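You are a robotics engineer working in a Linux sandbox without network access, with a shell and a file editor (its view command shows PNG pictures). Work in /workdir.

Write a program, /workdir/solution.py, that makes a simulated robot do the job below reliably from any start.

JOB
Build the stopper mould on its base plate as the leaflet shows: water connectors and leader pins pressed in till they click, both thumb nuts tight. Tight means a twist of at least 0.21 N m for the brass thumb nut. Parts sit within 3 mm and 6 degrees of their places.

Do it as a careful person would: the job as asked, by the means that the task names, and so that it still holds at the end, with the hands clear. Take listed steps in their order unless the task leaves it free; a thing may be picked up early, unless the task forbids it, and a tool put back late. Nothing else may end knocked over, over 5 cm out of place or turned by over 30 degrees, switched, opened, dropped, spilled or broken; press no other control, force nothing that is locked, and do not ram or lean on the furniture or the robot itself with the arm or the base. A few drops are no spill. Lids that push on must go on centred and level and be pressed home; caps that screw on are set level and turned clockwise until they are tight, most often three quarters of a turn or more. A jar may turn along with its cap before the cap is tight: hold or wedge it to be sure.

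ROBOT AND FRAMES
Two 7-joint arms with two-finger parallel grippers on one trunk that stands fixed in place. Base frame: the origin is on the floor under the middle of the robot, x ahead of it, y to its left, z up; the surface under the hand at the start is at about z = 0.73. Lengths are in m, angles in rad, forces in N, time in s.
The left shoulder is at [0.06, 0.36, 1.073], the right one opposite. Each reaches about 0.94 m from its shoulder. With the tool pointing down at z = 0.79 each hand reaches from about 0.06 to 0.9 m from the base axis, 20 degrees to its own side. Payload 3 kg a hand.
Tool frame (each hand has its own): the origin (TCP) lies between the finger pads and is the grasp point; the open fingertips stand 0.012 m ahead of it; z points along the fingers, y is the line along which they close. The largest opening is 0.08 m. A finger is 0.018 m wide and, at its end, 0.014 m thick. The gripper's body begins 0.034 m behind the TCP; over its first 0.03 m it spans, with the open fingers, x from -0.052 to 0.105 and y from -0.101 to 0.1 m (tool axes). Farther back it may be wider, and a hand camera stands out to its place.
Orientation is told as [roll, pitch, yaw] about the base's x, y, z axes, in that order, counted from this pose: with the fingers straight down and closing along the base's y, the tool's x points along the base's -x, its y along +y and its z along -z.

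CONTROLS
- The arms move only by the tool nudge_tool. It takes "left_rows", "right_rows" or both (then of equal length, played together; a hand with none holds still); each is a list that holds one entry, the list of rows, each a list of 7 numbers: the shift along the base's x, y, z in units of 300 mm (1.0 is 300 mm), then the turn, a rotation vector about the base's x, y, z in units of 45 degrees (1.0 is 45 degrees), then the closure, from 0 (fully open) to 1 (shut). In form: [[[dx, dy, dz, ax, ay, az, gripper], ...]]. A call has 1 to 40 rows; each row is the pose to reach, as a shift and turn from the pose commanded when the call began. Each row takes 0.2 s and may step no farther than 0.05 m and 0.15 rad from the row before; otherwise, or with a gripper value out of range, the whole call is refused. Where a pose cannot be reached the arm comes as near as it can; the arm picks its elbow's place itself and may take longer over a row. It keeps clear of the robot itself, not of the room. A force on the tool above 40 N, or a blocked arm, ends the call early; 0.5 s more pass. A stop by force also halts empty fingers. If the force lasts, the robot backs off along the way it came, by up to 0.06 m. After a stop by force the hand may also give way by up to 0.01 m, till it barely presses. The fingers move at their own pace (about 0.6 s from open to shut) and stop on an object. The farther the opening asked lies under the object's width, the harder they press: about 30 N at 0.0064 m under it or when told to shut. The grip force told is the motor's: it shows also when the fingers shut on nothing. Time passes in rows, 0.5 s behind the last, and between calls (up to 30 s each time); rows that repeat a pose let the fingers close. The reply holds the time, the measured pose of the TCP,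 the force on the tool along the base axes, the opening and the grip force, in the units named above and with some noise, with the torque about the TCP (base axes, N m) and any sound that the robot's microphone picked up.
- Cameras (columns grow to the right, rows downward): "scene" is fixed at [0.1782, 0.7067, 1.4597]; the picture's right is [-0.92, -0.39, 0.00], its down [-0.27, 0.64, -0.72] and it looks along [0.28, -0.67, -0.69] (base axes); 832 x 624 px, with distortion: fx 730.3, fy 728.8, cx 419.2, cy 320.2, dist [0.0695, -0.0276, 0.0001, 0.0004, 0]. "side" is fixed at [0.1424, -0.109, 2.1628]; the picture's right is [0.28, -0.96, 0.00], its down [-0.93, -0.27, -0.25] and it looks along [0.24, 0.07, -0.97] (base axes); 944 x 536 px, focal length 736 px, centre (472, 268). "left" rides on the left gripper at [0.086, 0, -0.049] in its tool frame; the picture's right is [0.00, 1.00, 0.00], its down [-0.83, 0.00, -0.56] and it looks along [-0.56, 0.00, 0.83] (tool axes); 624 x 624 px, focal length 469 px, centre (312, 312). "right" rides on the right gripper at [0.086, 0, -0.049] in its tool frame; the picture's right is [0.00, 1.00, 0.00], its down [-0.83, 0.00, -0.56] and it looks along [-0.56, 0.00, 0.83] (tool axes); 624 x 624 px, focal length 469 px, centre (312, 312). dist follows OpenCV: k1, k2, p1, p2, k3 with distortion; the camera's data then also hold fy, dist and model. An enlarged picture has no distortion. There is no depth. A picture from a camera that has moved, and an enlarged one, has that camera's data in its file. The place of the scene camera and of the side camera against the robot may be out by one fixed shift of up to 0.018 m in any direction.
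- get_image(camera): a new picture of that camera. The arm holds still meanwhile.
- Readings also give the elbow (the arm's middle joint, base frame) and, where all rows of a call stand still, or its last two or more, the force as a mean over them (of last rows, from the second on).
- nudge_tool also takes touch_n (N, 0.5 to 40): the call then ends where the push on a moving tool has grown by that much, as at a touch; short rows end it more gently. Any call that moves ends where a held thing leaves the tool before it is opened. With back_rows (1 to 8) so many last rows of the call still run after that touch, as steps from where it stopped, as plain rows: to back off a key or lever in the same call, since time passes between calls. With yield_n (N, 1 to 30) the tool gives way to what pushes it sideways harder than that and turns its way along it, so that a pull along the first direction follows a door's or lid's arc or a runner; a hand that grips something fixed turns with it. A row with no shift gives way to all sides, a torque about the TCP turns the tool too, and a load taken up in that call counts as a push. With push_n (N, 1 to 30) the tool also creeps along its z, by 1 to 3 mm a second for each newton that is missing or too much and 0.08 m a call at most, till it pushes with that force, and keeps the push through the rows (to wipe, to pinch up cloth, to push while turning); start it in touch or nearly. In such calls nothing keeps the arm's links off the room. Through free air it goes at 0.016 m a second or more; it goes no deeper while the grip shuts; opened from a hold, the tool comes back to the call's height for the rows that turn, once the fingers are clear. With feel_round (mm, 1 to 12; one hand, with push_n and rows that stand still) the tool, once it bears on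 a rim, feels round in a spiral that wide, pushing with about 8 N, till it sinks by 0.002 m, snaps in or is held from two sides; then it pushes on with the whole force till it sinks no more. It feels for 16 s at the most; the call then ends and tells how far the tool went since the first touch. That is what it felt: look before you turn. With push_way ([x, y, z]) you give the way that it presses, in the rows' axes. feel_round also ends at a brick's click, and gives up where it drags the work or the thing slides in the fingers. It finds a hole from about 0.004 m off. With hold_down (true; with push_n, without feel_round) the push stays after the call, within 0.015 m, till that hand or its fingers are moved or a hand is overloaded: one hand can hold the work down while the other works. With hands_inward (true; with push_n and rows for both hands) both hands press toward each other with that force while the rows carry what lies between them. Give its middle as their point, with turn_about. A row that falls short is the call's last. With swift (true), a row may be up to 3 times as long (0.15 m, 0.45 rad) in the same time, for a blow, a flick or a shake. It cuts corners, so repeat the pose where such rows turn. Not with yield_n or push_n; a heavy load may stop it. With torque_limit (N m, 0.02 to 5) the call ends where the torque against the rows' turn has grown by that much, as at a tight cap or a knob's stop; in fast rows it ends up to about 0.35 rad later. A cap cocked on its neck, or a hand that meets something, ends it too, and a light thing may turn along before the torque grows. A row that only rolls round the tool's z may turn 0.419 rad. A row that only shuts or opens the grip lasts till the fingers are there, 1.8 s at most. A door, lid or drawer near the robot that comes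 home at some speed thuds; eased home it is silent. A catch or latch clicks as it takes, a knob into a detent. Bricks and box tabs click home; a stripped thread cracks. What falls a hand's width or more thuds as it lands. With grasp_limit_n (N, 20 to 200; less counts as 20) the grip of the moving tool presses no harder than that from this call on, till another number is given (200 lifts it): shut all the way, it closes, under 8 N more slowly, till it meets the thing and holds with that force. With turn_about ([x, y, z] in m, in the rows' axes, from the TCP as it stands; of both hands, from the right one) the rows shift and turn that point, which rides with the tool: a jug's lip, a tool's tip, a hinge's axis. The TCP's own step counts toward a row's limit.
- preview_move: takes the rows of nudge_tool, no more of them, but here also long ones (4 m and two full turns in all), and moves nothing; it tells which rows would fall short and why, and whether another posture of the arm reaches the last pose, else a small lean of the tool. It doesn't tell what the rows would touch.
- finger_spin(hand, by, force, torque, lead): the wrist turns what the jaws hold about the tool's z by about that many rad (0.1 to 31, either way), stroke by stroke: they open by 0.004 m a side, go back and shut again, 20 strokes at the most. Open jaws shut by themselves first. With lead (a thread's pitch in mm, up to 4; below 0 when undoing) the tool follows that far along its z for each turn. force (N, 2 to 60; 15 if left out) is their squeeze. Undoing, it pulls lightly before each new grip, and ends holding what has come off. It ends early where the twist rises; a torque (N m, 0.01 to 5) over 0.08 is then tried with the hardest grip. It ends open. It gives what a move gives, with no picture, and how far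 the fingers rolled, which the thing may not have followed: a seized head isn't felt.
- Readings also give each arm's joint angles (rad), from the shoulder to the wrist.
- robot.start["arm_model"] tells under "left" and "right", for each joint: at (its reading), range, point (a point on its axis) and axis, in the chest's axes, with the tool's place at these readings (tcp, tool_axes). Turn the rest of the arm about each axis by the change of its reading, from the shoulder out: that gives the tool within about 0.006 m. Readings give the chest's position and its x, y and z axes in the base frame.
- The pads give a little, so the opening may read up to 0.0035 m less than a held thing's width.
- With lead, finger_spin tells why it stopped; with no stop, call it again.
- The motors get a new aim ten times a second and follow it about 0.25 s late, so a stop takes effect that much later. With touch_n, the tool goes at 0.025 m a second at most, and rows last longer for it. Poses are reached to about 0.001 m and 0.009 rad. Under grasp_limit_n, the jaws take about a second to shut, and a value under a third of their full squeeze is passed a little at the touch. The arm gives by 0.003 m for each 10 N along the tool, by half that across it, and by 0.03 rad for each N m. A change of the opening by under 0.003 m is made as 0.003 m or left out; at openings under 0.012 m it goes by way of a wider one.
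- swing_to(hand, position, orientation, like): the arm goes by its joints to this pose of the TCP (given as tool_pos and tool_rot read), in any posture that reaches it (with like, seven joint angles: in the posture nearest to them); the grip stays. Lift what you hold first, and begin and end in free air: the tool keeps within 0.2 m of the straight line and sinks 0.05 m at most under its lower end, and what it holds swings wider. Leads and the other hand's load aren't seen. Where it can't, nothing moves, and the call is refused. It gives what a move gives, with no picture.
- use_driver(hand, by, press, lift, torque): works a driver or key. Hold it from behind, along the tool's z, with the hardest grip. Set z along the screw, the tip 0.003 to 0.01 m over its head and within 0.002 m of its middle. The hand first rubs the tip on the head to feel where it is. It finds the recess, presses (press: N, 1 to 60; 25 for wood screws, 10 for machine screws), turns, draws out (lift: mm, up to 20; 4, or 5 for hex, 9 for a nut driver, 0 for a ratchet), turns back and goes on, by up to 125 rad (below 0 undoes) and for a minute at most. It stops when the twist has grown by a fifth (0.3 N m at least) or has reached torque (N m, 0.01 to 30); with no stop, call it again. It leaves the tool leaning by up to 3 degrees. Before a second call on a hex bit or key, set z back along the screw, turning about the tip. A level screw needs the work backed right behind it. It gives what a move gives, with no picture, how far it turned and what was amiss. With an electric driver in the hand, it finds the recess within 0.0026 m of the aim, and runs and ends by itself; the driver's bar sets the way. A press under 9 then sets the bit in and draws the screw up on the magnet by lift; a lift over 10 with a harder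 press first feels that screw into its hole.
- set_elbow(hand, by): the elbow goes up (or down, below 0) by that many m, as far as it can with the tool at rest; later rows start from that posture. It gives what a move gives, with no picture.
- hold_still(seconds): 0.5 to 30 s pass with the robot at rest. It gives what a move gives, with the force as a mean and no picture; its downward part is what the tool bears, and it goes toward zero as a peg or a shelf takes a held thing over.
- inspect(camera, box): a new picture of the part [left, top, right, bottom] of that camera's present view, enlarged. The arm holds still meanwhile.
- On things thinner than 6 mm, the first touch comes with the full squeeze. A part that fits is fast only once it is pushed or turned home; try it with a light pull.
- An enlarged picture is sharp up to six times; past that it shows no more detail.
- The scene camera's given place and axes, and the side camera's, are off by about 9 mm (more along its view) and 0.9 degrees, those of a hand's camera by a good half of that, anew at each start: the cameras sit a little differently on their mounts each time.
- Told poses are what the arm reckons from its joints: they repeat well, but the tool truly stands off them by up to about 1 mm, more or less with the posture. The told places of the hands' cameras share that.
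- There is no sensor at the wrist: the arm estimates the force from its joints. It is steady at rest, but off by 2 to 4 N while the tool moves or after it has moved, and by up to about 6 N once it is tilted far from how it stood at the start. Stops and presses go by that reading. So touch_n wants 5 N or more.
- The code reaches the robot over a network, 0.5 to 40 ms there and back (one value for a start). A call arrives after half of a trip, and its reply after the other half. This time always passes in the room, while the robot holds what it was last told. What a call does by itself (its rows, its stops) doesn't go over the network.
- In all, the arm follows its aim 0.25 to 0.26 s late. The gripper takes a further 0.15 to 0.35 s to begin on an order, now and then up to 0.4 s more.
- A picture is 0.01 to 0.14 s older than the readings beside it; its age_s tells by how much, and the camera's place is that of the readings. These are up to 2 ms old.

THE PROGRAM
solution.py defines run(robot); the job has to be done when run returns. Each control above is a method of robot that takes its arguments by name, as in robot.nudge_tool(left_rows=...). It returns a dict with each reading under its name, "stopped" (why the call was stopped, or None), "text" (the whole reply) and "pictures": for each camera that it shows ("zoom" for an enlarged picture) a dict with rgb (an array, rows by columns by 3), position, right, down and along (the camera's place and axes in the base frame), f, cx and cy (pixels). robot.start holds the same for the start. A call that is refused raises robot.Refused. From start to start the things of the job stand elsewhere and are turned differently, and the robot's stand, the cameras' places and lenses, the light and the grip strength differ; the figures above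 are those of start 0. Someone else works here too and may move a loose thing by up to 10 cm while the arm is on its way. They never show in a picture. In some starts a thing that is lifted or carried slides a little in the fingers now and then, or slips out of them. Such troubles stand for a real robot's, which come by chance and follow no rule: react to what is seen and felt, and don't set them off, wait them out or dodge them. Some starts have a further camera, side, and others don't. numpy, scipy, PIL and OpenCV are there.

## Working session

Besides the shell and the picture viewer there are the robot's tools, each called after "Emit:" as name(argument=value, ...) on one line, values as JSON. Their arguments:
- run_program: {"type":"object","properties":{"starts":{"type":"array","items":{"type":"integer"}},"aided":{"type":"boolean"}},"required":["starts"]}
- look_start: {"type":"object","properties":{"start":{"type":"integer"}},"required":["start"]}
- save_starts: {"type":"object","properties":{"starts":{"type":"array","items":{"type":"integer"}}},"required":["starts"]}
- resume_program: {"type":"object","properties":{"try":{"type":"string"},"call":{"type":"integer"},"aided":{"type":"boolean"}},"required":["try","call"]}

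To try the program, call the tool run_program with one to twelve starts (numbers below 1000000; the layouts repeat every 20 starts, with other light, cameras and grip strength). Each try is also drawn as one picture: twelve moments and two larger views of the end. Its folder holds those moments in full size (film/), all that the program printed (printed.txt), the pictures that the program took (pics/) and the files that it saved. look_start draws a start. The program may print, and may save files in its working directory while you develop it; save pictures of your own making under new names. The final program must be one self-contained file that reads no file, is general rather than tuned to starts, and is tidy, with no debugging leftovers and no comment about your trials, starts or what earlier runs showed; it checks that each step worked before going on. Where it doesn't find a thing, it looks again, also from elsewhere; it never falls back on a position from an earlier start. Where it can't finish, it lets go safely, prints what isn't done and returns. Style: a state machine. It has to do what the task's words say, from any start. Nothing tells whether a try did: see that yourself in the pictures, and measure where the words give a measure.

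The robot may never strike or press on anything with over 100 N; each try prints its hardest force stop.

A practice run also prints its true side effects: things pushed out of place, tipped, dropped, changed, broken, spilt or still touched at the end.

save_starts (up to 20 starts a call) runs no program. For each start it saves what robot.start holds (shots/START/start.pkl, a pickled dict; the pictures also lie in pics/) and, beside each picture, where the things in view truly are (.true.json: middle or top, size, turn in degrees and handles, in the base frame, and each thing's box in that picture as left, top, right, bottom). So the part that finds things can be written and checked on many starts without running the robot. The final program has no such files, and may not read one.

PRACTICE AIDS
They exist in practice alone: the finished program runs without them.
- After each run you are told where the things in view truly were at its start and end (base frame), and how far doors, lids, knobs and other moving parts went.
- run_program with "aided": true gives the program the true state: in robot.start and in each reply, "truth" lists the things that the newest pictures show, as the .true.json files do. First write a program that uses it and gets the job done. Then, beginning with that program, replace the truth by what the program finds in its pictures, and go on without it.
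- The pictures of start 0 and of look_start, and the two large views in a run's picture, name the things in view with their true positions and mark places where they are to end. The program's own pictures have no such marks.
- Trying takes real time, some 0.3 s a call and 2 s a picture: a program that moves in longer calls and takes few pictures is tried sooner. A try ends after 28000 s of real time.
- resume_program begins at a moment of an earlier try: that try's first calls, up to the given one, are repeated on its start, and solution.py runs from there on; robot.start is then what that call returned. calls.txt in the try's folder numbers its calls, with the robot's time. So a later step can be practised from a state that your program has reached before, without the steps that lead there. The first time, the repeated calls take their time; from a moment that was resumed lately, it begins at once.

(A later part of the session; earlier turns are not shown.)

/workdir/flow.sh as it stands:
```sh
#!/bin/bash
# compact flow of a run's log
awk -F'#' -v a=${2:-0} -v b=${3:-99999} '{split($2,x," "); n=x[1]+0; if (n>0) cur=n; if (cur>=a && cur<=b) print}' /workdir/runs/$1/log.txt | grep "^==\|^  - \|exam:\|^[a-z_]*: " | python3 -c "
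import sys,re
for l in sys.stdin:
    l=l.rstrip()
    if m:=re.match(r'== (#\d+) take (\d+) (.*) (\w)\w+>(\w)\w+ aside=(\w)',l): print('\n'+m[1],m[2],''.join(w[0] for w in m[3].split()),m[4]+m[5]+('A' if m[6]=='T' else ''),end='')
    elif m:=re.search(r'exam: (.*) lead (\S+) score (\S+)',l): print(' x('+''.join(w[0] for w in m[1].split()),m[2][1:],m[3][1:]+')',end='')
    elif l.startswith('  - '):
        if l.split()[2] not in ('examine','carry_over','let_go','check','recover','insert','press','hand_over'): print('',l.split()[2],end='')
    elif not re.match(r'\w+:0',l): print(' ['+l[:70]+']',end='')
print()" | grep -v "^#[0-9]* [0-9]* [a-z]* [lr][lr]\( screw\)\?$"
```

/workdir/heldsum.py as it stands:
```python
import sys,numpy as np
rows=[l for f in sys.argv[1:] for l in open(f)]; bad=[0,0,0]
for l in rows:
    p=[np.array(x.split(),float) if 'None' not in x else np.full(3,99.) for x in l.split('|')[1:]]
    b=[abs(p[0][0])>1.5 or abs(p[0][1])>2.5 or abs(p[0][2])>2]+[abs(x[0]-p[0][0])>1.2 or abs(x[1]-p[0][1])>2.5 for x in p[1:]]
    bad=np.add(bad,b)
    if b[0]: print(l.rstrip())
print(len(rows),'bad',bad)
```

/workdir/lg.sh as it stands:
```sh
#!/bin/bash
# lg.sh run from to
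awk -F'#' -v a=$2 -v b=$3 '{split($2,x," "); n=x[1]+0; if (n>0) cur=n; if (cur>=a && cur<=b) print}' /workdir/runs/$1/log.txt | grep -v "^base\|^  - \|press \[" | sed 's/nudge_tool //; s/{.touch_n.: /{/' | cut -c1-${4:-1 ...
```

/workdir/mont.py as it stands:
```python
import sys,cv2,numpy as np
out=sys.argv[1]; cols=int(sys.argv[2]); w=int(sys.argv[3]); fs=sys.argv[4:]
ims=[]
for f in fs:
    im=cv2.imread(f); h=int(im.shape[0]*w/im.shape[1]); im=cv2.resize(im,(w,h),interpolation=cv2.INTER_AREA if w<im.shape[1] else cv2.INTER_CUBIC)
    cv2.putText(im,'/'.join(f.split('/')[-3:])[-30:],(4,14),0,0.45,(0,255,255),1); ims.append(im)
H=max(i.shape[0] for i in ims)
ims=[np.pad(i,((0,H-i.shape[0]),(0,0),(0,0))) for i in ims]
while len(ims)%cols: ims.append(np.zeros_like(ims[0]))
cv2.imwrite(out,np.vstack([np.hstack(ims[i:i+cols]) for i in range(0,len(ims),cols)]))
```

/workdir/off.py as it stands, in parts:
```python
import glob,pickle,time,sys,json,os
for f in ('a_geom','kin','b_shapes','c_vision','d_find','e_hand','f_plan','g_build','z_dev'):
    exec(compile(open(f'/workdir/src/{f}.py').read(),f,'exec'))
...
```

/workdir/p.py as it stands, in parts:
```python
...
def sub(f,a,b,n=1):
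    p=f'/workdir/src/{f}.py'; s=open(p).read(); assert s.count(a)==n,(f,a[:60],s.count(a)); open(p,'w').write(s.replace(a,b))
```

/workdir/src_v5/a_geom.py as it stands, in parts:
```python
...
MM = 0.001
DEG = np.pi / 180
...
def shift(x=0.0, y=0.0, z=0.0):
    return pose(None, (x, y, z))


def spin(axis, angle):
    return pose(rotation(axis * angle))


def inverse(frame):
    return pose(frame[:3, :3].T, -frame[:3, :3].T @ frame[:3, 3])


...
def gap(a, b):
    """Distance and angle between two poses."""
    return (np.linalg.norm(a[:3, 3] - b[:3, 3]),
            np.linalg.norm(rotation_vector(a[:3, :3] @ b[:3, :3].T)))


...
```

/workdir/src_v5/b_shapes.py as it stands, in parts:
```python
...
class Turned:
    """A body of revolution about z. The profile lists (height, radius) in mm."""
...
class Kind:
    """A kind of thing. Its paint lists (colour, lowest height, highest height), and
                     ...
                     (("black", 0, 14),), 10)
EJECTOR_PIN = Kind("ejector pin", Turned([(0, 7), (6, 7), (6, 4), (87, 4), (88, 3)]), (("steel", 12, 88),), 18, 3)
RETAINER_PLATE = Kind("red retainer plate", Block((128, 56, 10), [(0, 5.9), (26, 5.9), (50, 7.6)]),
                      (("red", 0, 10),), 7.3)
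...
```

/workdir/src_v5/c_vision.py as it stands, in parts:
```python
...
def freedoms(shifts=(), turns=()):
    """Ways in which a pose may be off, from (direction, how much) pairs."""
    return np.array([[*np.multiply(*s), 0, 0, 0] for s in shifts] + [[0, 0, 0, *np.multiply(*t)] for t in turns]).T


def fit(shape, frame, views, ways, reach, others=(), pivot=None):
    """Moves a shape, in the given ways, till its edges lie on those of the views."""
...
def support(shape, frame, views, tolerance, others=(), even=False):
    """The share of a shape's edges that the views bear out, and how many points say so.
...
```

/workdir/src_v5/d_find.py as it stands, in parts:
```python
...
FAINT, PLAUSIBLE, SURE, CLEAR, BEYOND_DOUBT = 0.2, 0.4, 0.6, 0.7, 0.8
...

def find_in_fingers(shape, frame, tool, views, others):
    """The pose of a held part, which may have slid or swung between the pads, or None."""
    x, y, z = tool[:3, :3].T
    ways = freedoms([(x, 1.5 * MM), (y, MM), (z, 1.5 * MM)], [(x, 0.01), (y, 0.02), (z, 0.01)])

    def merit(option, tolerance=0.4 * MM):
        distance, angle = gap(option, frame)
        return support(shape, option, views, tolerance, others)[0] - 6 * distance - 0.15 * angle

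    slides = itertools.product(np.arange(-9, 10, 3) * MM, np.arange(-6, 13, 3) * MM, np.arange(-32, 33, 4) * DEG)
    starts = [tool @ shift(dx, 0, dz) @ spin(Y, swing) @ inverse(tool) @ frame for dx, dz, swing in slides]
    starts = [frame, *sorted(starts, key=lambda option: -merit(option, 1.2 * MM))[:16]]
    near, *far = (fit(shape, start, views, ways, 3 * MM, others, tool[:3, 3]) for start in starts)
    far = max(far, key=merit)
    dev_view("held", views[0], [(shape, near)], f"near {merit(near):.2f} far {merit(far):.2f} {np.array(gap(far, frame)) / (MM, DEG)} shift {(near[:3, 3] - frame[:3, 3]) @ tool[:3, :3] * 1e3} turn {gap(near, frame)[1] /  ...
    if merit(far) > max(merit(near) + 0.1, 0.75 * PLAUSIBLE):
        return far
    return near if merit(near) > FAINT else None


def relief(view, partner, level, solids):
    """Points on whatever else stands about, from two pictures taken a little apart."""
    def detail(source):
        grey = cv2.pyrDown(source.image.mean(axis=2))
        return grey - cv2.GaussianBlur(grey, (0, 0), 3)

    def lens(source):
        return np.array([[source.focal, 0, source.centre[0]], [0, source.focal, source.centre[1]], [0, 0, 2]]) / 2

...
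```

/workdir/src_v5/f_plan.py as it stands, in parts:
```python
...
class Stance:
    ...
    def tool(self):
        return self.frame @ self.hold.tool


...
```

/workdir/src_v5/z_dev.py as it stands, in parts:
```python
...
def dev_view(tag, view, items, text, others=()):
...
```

View /workdir/v/m1.png

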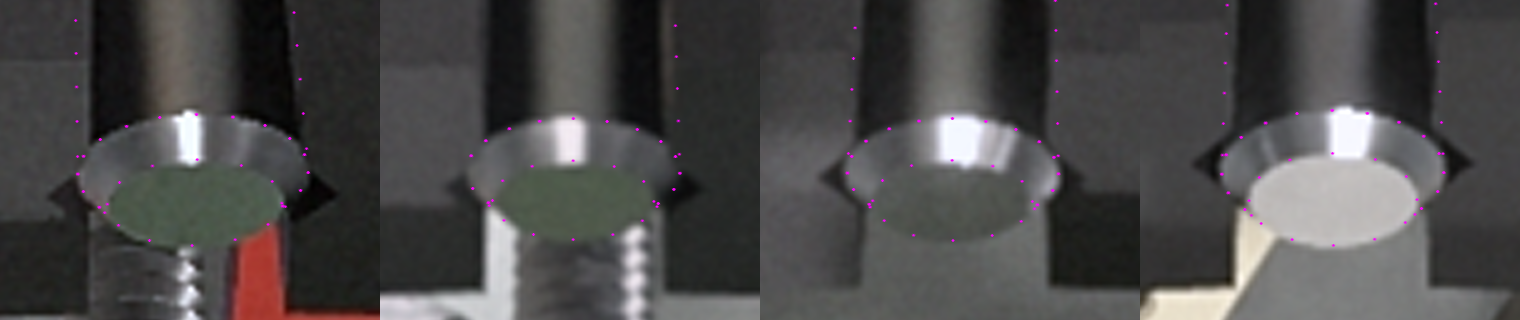

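```bash
cd /workdir && cat > /tmp/e.py <<'EOF'
exec(open('/workdir/p.py').read())
s=open('/workdir/src/d_find.py').read()
i=s.index('def find_in_fingers'); j=s.index('def relief')
s=s[:i]+'''def find_in_fingers(shape, frame, tool, views, others):
    """The pose of a held part, or None. It may well have slid out along the fingers; other moves need more proof."""
    x, y, z = tool[:3, :3].T
    ways = freedoms([(x, MM), (y, MM), (z, MM)], [(x, 0.01), (y, 0.015), (z, 0.01)])
    marks = [shape, PIN_TIP] if shape is EJECTOR_PIN.shape else [shape]

    def merit(option, tolerance=0.4 * MM):
        (sideways, _, outward), angle = (inverse(tool) @ option @ inverse(frame) @ tool)[:3, 3], gap(option, frame)[1]
        return (np.mean([support(mark, option, views, tolerance, others)[0] for mark in marks])
                - 10 * abs(sideways) - max(2 * outward, -10 * outward) - 0.15 * angle - 0.5 * min(angle, 0.15))

    def likeliest(moves, count):
        starts = [tool @ shift(dx, 0, dz) @ spin(Y, swing) @ inverse(tool) @ frame for dx, dz, swing in moves]
        return sorted(starts, key=lambda option: -merit(option, 1.2 * MM))[:count]

    starts = [frame, *likeliest(itertools.product([0], np.arange(-3, 17) * MM, [0]), 5), *likeliest(itertools.product(
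        np.arange(-9, 10, 3) * MM, np.arange(-6, 13, 3) * MM, np.arange(-32, 33, 4) * DEG), 14)]
    near, *far = (fit(shape, start, views, ways, 3 * MM, others, tool[:3, 3]) for start in starts)
    far = max(far + starts[1:6], key=merit)
    dev_view("held", views[0], [(shape, near)], f"near {merit(near):.2f} far {merit(far):.2f} {np.array(gap(far, frame)) / (MM, DEG)} shift {(near[:3, 3] - frame[:3, 3]) @ tool[:3, :3] * 1e3} turn {gap(near, frame)[1] / DEG:.1f}", others)  # DEV
    if merit(far) > max(merit(near) + 0.08, 0.75 * PLAUSIBLE):
        return far
    return near if merit(near) > FAINT else None


'''+s[j:]
open('/workdir/src/d_find.py','w').write(s)
sub('b_shapes','''RETAINER_PLATE = Kind(''','''PIN_TIP = Turned(EJECTOR_PIN.shape.profile[-2:] / MM)
RETAINER_PLATE = Kind(''')
sub('b_shapes','''(6, 4), (87, 4), (88, 3)]), (("steel"''','''(6, 4), (87, 4), (88, 3)]), (("steel"''')
EOF
python3 /tmp/e.py; time (python3 heldtest.py 0 pins > /tmp/h0.txt & python3 heldtest.py 1 pins > /tmp/h1.txt; wait); python3 heldsum.py /tmp/h0.txt /tmp/h1.txt; head -20 /tmp/h0.txt
```

```text
033_start18 435 ep |   1.6   2.1   1.0 |   1.6   2.1   1.0 |   1.6   2.1   1.0
92 bad [ 1 10 10]
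029_start40 292 ep |   0.4  -0.1   0.3 |   0.4  -0.1   0.3 |   0.4  -0.1   0.3
029_start40 491 ep |   0.5  -1.1   0.3 |   0.5  -1.1   0.3 |   0.5  -1.1   0.3
029_start41 304 ep |  -0.7   1.2  -0.2 |  -0.7   1.2  -0.2 |  -0.7   1.2  -0.2
029_start42 444 ep |   0.8   0.4   0.4 |   0.7   0.5   0.5 |   0.7   0.5   0.5
029_start42 478 ep |   1.0  -0.2   0.5 |   1.0  -0.2   0.5 |   1.0  -0.2   0.5
029_start43 260 ep |   0.4  -0.1   0.2 |  -0.6  -4.1  -0.3 |   0.1 -11.1   0.1
029_start44 257 ep |   0.1  -0.5   0.3 |   0.2  -0.7   0.2 |   0.2  -0.7   0.2
029_start44 291 ep |   0.1  -0.7   0.3 |   0.2  -0.8   0.2 |   0.2  -0.8   0.2
029_start46 226 ep |  -0.4  -0.2   0.1 |  -5.5   2.1   0.1 |   1.7  -1.7  -0.5
029_start47 232 ep |   0.1  -1.0   0.1 |   0.1  -1.0   0.1 |   0.1  -1.0   0.1
029_start47 266 ep |   0.5  -0.5   0.3 |   0.5  -0.5   0.3 |   0.5  -0.5   0.3
029_start48 276 ep |  -0.1  -0.1   0.1 |  -0.1  -0.1   0.1 |  -0.1  -0.1   0.1
029_start49 266 ep |   0.2  -0.1   0.2 |   0.2  -0.1   0.2 |   0.2  -0.1   0.2
029_start49 301 ep |   0.4   0.1   0.3 |   0.4   0.1   0.3 |   0.3   0.4   0.4
029_start50 262 ep |   0.3   0.1   0.2 |   0.1   0.3   0.3 |   0.1   0.3   0.3
032_start51 238 ep |  -0.2  -0.2   0.2 |  -0.2  -0.2   0.2 |  -0.2  -0.2   0.2
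032_start51 272 ep |   0.4  -0.1   0.4 |   0.4  -0.1   0.4 |   0.4  -0.1   0.4
032_start52 223 ep |   0.7  -0.2   0.5 |  -3.6   1.4  -0.3 |   0.7  -0.2   0.5
032_start53 226 ep |   0.3  -0.1   0.3 |   0.3  -0.1   0.3 |   0.3  -0.1   0.3
032_start53 260 ep |   0.2  -0.1   0.3 |   0.3  -0.3   0.2 |   0.3  -0.3   0.2
real	4m26.163s
user	8m32.352s
sys	0m0.738s
```

```bash
cd /workdir && bash flow.sh 033_start9 250; bash lg.sh 033_start9 940 975 200; bash flow.sh 033_start5 370; bash lg.sh 033_start5 420 560 170
```

```text
#253 2 bep ll [take: DROP black ejector plate at [178.92 363.42  32.15]] search x(bep .00 .92)
#297 3 ep ll [take: DROP ejector pin at [-21.68  29.92 305.55]] search x(ep .00 .23) x(ep .48 .78)
#368 5 ep rr [take: DROP ejector pin at [  78.12 -133.58  305.35]] search x(ep .00 .35) x(ep .38 .29) x(ep .28 .10) x(ep .28 .18) search_wide x(ep .31 .25) x(ep .29 .21) x(ep .26 .41) x(ep .26 .45) survey x(ep .40 .46) x(ep .38 .27) x(ep .37 .14) x(ep .34 .37) [choose: no ejector pin is to be seen] search x(ep .26 .17) x(ep .24 .26) x(ep .36 .29) x(ep .21 .41) search_wide x(ep .34 .44) x(ep .30 .34) x(ep .28 .40) x(ep .27 .32) survey x(ep .38 .26) x(ep .37 .23) x(ep .37 .46) x(ep .36 .47) [choose: no ejector pin is to be seen] search x(ep .23 .50) x(ep .27 .13) x(ep .24 .19) x(ep .22 .19) search_wide x(ep .41 .60) x(ep .33 .48) x(ep .27 .29) x(ep .27 .19) x(ep .22 .31) survey x(ep .36 .46) x(ep .35 .46) x(ep .31 .30) x(ep .29 .38) x(ep .28 .30)
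#795 5 ep ll [take: the ejector pin is not where it was] search x(ep .00 .45) x(ep .38 .39) x(ep .35 .29) x(ep .35 .48) x(ep .29 .37) search_wide x(lp .00 .78) x(ep .29 .48) x(ep .26 .36) x(ep .37 .31) x(ep .22 .38) x(ep .35 .20) survey x(ep .36 .44) x(ep .32 .33) x(ep .30 .26) x(ep .27 .23) x(ep .26 .19)
#960 5 ep llA [take: the left hand was held up (stopped in row 3 (left hand): the for] search x(ep .00 .45) x(ep .28 .35) x(ep .28 .15) x(ep .24 .12) x(ep .23 .32) x(ep .22 .12) search_wide x(ep .25 .47) x(ep .40 .54) x(ep .23 .40) x(ep .32 .37) x(ep .25 .49) x(ep .25 .34) survey x(ep .44 .27) x(ep .26 .18) x(ep .26 .09) x(ep .26 .19) x(ep .25 .31) x(ep .24 .26)
#1136 5 ep ll [take: the ejector pin is not where it was] search x(ep .00 .48) x(ep .34 .47) x(ep .34 .24) x(ep .31 .39) x(ep .29 .18) x(ep .26 .42) search_wide x(ep .40 .55) x(ep .23 .46) x(ep .23 .18) x(ep .22 .14) survey x(ep .45 .29) x(ep .25 .15) x(ep .25 .17) x(ep .24 .11) x(ep .23 .13) x(ep .23 .13)
#1296 5 ep ll [take: the ejector pin is not where it was] search x(ep .00 .49) x(ep .30 .47) x(ep .20 .15) x(ep .23 .28) x(ep .23 .33) x(ep .22 .31) x(ep .36 .28) search_wide x(ep .28 .28) x(ep .22 .17) x(ep .30 .11) x(ep .26 .20) x(ep .26 .17) x(ep .25 .35) x(ep .23 .18) survey x(ep .39 .45) x(ep .26 .18) x(ep .25 .09) x(ep .25 .15) x(ep .24 .23) x(ep .24 .19) x(ep .36 .36)
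#1484 5 ep ll [take: the ejector pin is not where it was] finish
    #946 exam: ejector pin lead 0.30 score 0.26 at [588.53  41.24 776.51] rise 0.96 moved [ -7.53  -5.26 -12.34]
    #953 exam: ejector pin lead 0.27 score 0.23 at [591.21 447.33 790.85] rise 1.00 moved [-1.    0.36  0.  ]
    #960 exam: ejector pin lead 0.26 score 0.19 at [ 598.57 -373.54  772.85] rise 1.00 moved [-2.65  5.31  0.  ]
rb:0.94 rb:0.89 bcp:0.87 scp:0.83 rrp:0.82 lr:0.81 pr:0.78 tn:0.95 tn:0.94 cc:0.87 rs:0.96 rs:0.93 cc:0.86 cc:0.84 lp:0.78 lp:0.78 ep:0.48
== #960 take 5 ejector pin left>left aside=True
    #963 t=1518 left {} z=0.8659 F=[0.5, 1.0, 5.5] w=0.0361 g=0.4 the force on the tool passed its limit at 58 N (the readings are from after the stop); the 
take: the left hand was held up (stopped in row 3 (left hand): the force on the tool passed its limit at 58 N (the readings are from after the stop); the commanded pose is now the measured one)
 [take: DROP ejector pin at [ -4.     5.66 264.5 ]] search x(ep .00 .05) x(ep .37 .73)
#418 6 rrp ll [take: DROP red retainer plate at [  0.5   -0.24 207.9 ]] search x(rrp .00 .00) x(rs .00 .14) x(lp .00 .09) x(rrp .63 .89) x(lp .60 .72) x(rs .50 .77)
#478 6 rrp rr tap tap [check: the red retainer plate is not home, at 20 mm] search shove search search_wide x(rrp .20 .11) survey x(rrp .28 .35) x(rrp .22 .16) x(rrp .22 .06) x(rrp .21 .16) [choose: no red retainer plate is to be seen] search x(rrp .21 .16) search_wide x(rrp .21 .16) survey x(rrp .22 .30) [choose: no red retainer plate is to be seen] search search_wide x(rrp .20 .15) survey [choose: no red retainer plate is to be seen] search x(rrp .21 .15) search_wide x(rrp .20 .13) survey x(rrp .24 .11) [choose: no red retainer plate is to be seen] finish
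    #422 take: score 0.94 edges 0.94 moved [-0.29  0.58  0.  ] turn 0.1
    #424 t=716 left {8} z=0.744 F=[0.4, 1.0, 2.4] w=0.0642 g=0.0  
    #425 t=718 left {} z=0.7442 F=[1.3, 0.5, 2.3] w=0.0556 g=26.2  
    #426 t=720 left {20} z=0.774 F=[1.2, 0.9, -1.3] w=0.0556 g=26.2  
    #429 t=724 left {} z=0.9532 F=[0.1, -0.1, 1.8] w=0.0677 g=0.1  
take: DROP red retainer plate at [  0.5   -0.24 207.9 ]
    #430 t=726 left {} z=0.9531 F=[0.2, -0.1, 1.8] w=0.0 g=20.5  
    #431 t=727 left {} z=0.9531 F=[0.2, -0.2, 1.8] w=0.0081 g=0.1  
    #447 exam: red retainer plate lead 1.00 score 0.00 at [748.76  70.14 734.3 ] rise 1.00 moved [-0.5  -0.27  0.  ]
    #454 exam: return spring lead 1.00 score 0.14 at [697.15 -74.19 741.55] rise 1.00 moved [ 1.04 -6.13  0.  ]
    #460 exam: leader pin lead 1.00 score 0.09 at [806.25 -45.1  749.8 ] rise -1.00 moved [13.83 -6.93 12.5 ]
    #466 exam: red retainer plate lead 0.63 score 0.89 at [769.   -72.12 744.49] rise 0.98 moved [-7.6  -0.9  10.18]
    #472 exam: leader pin lead 0.60 score 0.72 at [838.02 -47.1  737.3 ] rise 0.00 moved [-0.74 -0.23  0.  ]
    #478 exam: return spring lead 0.50 score 0.77 at [703.83 -92.64 741.8 ] rise 0.00 moved [4.1 2.  0. ]
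bcp:0.88 rb:0.84 rb:0.83 lr:0.81 scp:0.78 pr:0.77 tn:0.95 tn:0.84 rs:0.94 cc:0.88 cc:0.89 lp:0.71 cc:0.85 rrp:0.89 lp:0.72 rs:0.77
== #478 take 6 red retainer plate right>right aside=False
    #481 take: score 0.72 edges 0.75 moved [0.48 0.99 0.  ] turn 0.6
    #483 t=826 right {8} z=0.7535 F=[-2.0, 0.9, 0.3] w=0.064 g=0.0  
    #484 t=828 right {} z=0.7539 F=[0.2, 1.1, 0.5] w=0.0556 g=26.1  
    #485 t=830 right {20} z=0.7843 F=[-1.2, -0.4, -0.7] w=0.0556 g=25.6  
    #488 t=837 right {8} z=0.8698 F=[-1.4, 0.0, 0.7] w=0.0556 g=25.6  
    #489 held: near 0.87 far 0.87 [0.58 1.05] shift [ 0.13  0.19 -0.43] turn 0.9
    #491 t=844 right {10} z=0.8103 F=[-0.7, -1.1, -0.6] w=0.0556 g=25.8  
    short -1.1
    #492 t=845 right {} z=0.8103 F=[-0.8, -0.7, 0.1] w=0.0647 g=0.0  
    #494 check: score 0.83 shift [-0.08 -0.01  9.03] tilt 3.5 base [ 0.04 -0.18 -0.48]
    #498 check: score 0.58 shift [ 0.22 -0.21 11.2 ] tilt 4.0 base [-0.09 -0.06  0.34]
    #501 check: score 0.67 shift [ 0.02  0.2  11.31] tilt 4.2 base [ 0.35 -0.38  0.02]
    #504 t=864 right {} z=0.8229 F=[-0.6, 0.0, 1.0] w=0.0 g=19.6  
    #505 t=867 right {20} z=0.7998 F=[-2.3, -1.0, 5.8] w=0.0 g=20.3 TOUCH 
    #507 check: score 0.82 shift [ 0.06 -0.01 11.6 ] tilt 2.2 base [-0.1  -0.43 -0.07]
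    #509 t=872 right {} z=0.9297 F=[0.1, 0.8, -0.2] w=0.0796 g=0.1  
    #511 check: score 0.88 shift [ 0.24 -0.29 11.99] tilt 5.8 base [0.08 0.13 0.15]
    #514 check: score 0.88 shift [-0.13 -0.1  12.5 ] tilt 5.6 base [ 0.32 -0.74  0.14]
    #518 t=889 left {} z=0.8265 F=[0.4, -0.4, 0.9] w=0.0 g=20.4  
    #519 t=892 left {20} z=0.7955 F=[0.8, 0.4, 2.8] w=0.0 g=20.5 TOUCH 
    #521 check: score 0.69 shift [-0.17  0.5  19.91] tilt 1.9 base [ 0.77 -0.23 -0.58]
    #523 t=897 left {} z=0.9294 F=[1.1, -0.2, 0.9] w=0.08 g=0.1  
    #525 check: score 0.43 shift [ 0.02 -0.07 11.52] tilt 3.2 base [ 1.06 -0.09 -0.43]
    #528 check: score 0.61 shift [ 0.01  0.24 11.11] tilt 4.2 base [ 0.36 -0.33 -0.03]
check: the red retainer plate is not home, at 20 mm
bcp:0.88 rb:0.84 rb:0.83 lr:0.81 scp:0.78 pr:0.77 tn:0.95 tn:0.84 rs:0.94 cc:0.88 cc:0.89 lp:0.71 cc:0.85 lp:0.72 rs:0.77 rrp:0.69
    #539 t=924 left {} z=0.8663 F=[1.1, 1.1, 2.0] w=0.0 g=18.7  
    #540 t=927 left {8} z=0.7963 F=[0.3, 0.6, 1.1] w=0.0 g=18.9  
    #541 t=928 left {15} z=0.7956 F=[0.6, 0.3, 2.1] w=0.0 g=18.6  
    #544 t=933 left {} z=0.9286 F=[0.8, 0.8, 0.9] w=0.0797 g=0.1  
bcp:0.88 rb:0.84 rb:0.83 lr:0.81 scp:0.78 pr:0.77 tn:0.95 tn:0.84 rs:0.94 cc:0.88 cc:0.89 lp:0.71 cc:0.85 lp:0.72 rs:0.77
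```

```bash
cd /workdir && bash lg.sh 033_start9 379 520 150 | grep exam; ls runs/033_start9/dev_03[89]* runs/033_start9/dev_04[0-9]*; python3 mont.py v/m1.png 1 1560 runs/033_start9/dev_039*_masks.jpg runs/033_start9/dev_038*_masks.jpg 2>&1 | tail -1; bash lg.sh 033_start9 740 965 150 | grep "exam.*score 0.[4-9]\|take"
```

```text
    #395 exam: ejector pin lead 1.00 score 0.35 at [682.26 -70.2  779.56] rise 0.95 moved [-7.44 -9.3   1.7 ]
    #401 exam: ejector pin lead 0.38 score 0.29 at [ 506.74 -366.4   755.31] rise 0.11 moved [ 15.1    7.29 -17.55]
    #409 exam: ejector pin lead 0.28 score 0.10 at [500.48 178.15 788.85] rise 1.00 moved [-1.58 -1.6   0.  ]
    #416 exam: ejector pin lead 0.28 score 0.18 at [ 609.21 -372.79  734.44] rise -0.04 moved [-13.85   0.73 -38.41]
    #438 exam: ejector pin lead 0.31 score 0.25 at [836.62  58.04 773.96] rise 0.95 moved [-20.4   22.25   1.1 ]
    #444 exam: ejector pin lead 0.29 score 0.21 at [ 558.14 -378.15  734.44] rise -0.04 moved [-15.49  -4.16 -38.41]
    #451 exam: ejector pin lead 0.26 score 0.41 at [460.28 774.62 771.07] rise 0.91 moved [-9.37 11.81 -1.78]
    #458 exam: ejector pin lead 0.26 score 0.45 at [802.65  44.26 767.56] rise 0.56 moved [-12.36   8.17  -5.3 ]
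    #493 exam: ejector pin lead 0.40 score 0.46 at [805.97 298.21 734.44] rise -0.04 moved [-0.8  -6.22  0.  ]
    #500 exam: ejector pin lead 0.38 score 0.27 at [487.86  40.01 778.18] rise 0.95 moved [ -7.55  -6.43 -10.67]
    #507 exam: ejector pin lead 0.37 score 0.14 at [493.03 269.36 788.85] rise 1.00 moved [-0.31  0.24  0.  ]
    #513 exam: ejector pin lead 0.34 score 0.37 at [586.96 386.45 783.42] rise 0.96 moved [-4.46 -8.36 -7.44]
runs/033_start9/dev_0389_masks.jpg
runs/033_start9/dev_0395_exam.jpg
runs/033_start9/dev_0401_exam.jpg
runs/033_start9/dev_0409_exam.jpg
runs/033_start9/dev_0416_exam.jpg
runs/033_start9/dev_0433_masks.jpg
runs/033_start9/dev_0438_exam.jpg
runs/033_start9/dev_0444_exam.jpg
runs/033_start9/dev_0451_exam.jpg
runs/033_start9/dev_0458_exam.jpg
runs/033_start9/dev_0493_exam.jpg
AttributeError: 'NoneType' object has no attribute 'shape'
    #771 exam: ejector pin lead 0.36 score 0.46 at [806.51 297.95 734.44] rise -0.04 moved [-0.59 -6.86  0.  ]
    #777 exam: ejector pin lead 0.35 score 0.46 at [419.52 720.89 770.96] rise 0.91 moved [-11.34  -5.34  36.52]
== #795 take 5 ejector pin left>left aside=False
    #798 take: score 0.19 edges 0.19 moved [ 2.31 -1.08  0.  ] turn 0.0
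take: the ejector pin is not where it was
    #813 exam: ejector pin lead 1.00 score 0.45 at [417.74 713.59 775.28] rise 0.97 moved [-2.46 -5.23  1.55]
    #831 exam: ejector pin lead 0.35 score 0.48 at [614.56 776.13 734.44] rise -0.04 moved [2.11 2.56 0.  ]
    #860 exam: leader pin lead 1.00 score 0.78 at [422.7   72.86 736.85] rise 0.00 moved [0.47 0.27 0.  ]
    #867 exam: ejector pin lead 0.29 score 0.48 at [614.6  775.65 734.44] rise -0.04 moved [3.27 1.58 0.  ]
    #933 exam: ejector pin lead 0.36 score 0.44 at [805.6  298.29 734.44] rise -0.04 moved [-0.5  -6.56  0.  ]
== #960 take 5 ejector pin left>left aside=True
take: the left hand was held up (stopped in row 3 (left hand): the force on the tool passed its limit at 58 N (the readings are from after the stop); 
```

```bash
cd /workdir && ls && wc -l src/*.py
```

```text
__pycache__
an1.py
bench.py
build.py
cal.npy
cal1.py
cal2.npy
cal2.py
dbg.py
dev.py
dev_0000_check.jpg
devcal.py
dump.py
dump.txt
ex1.py
ex2.py
ex3.py
ex4.py
ex5.py
exams.py
fixup.py
flow.sh
heldsum.py
heldtest.py
lg.sh
log.txt
mont.py
nutx.py
off.py
p.py
pics
pstress.py
rect.py
runs
shots
slips.py
solution.py
src
src_v1
src_v2
src_v3
src_v4
src_v5
start0
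stress.py
stress_pins.py
t.py
t1.py
tf.sh
tfind.py
tmap.py
tplan.py
tplan2.py
v
verify.sh
vlib.py
xlib.py
    82 src/a_geom.py
   337 src/b_shapes.py
   328 src/c_vision.py
   322 src/d_find.py
   161 src/e_hand.py
   578 src/f_plan.py
   552 src/g_build.py
    80 src/kin.py
   125 src/z_dev.py
  2565 total
```

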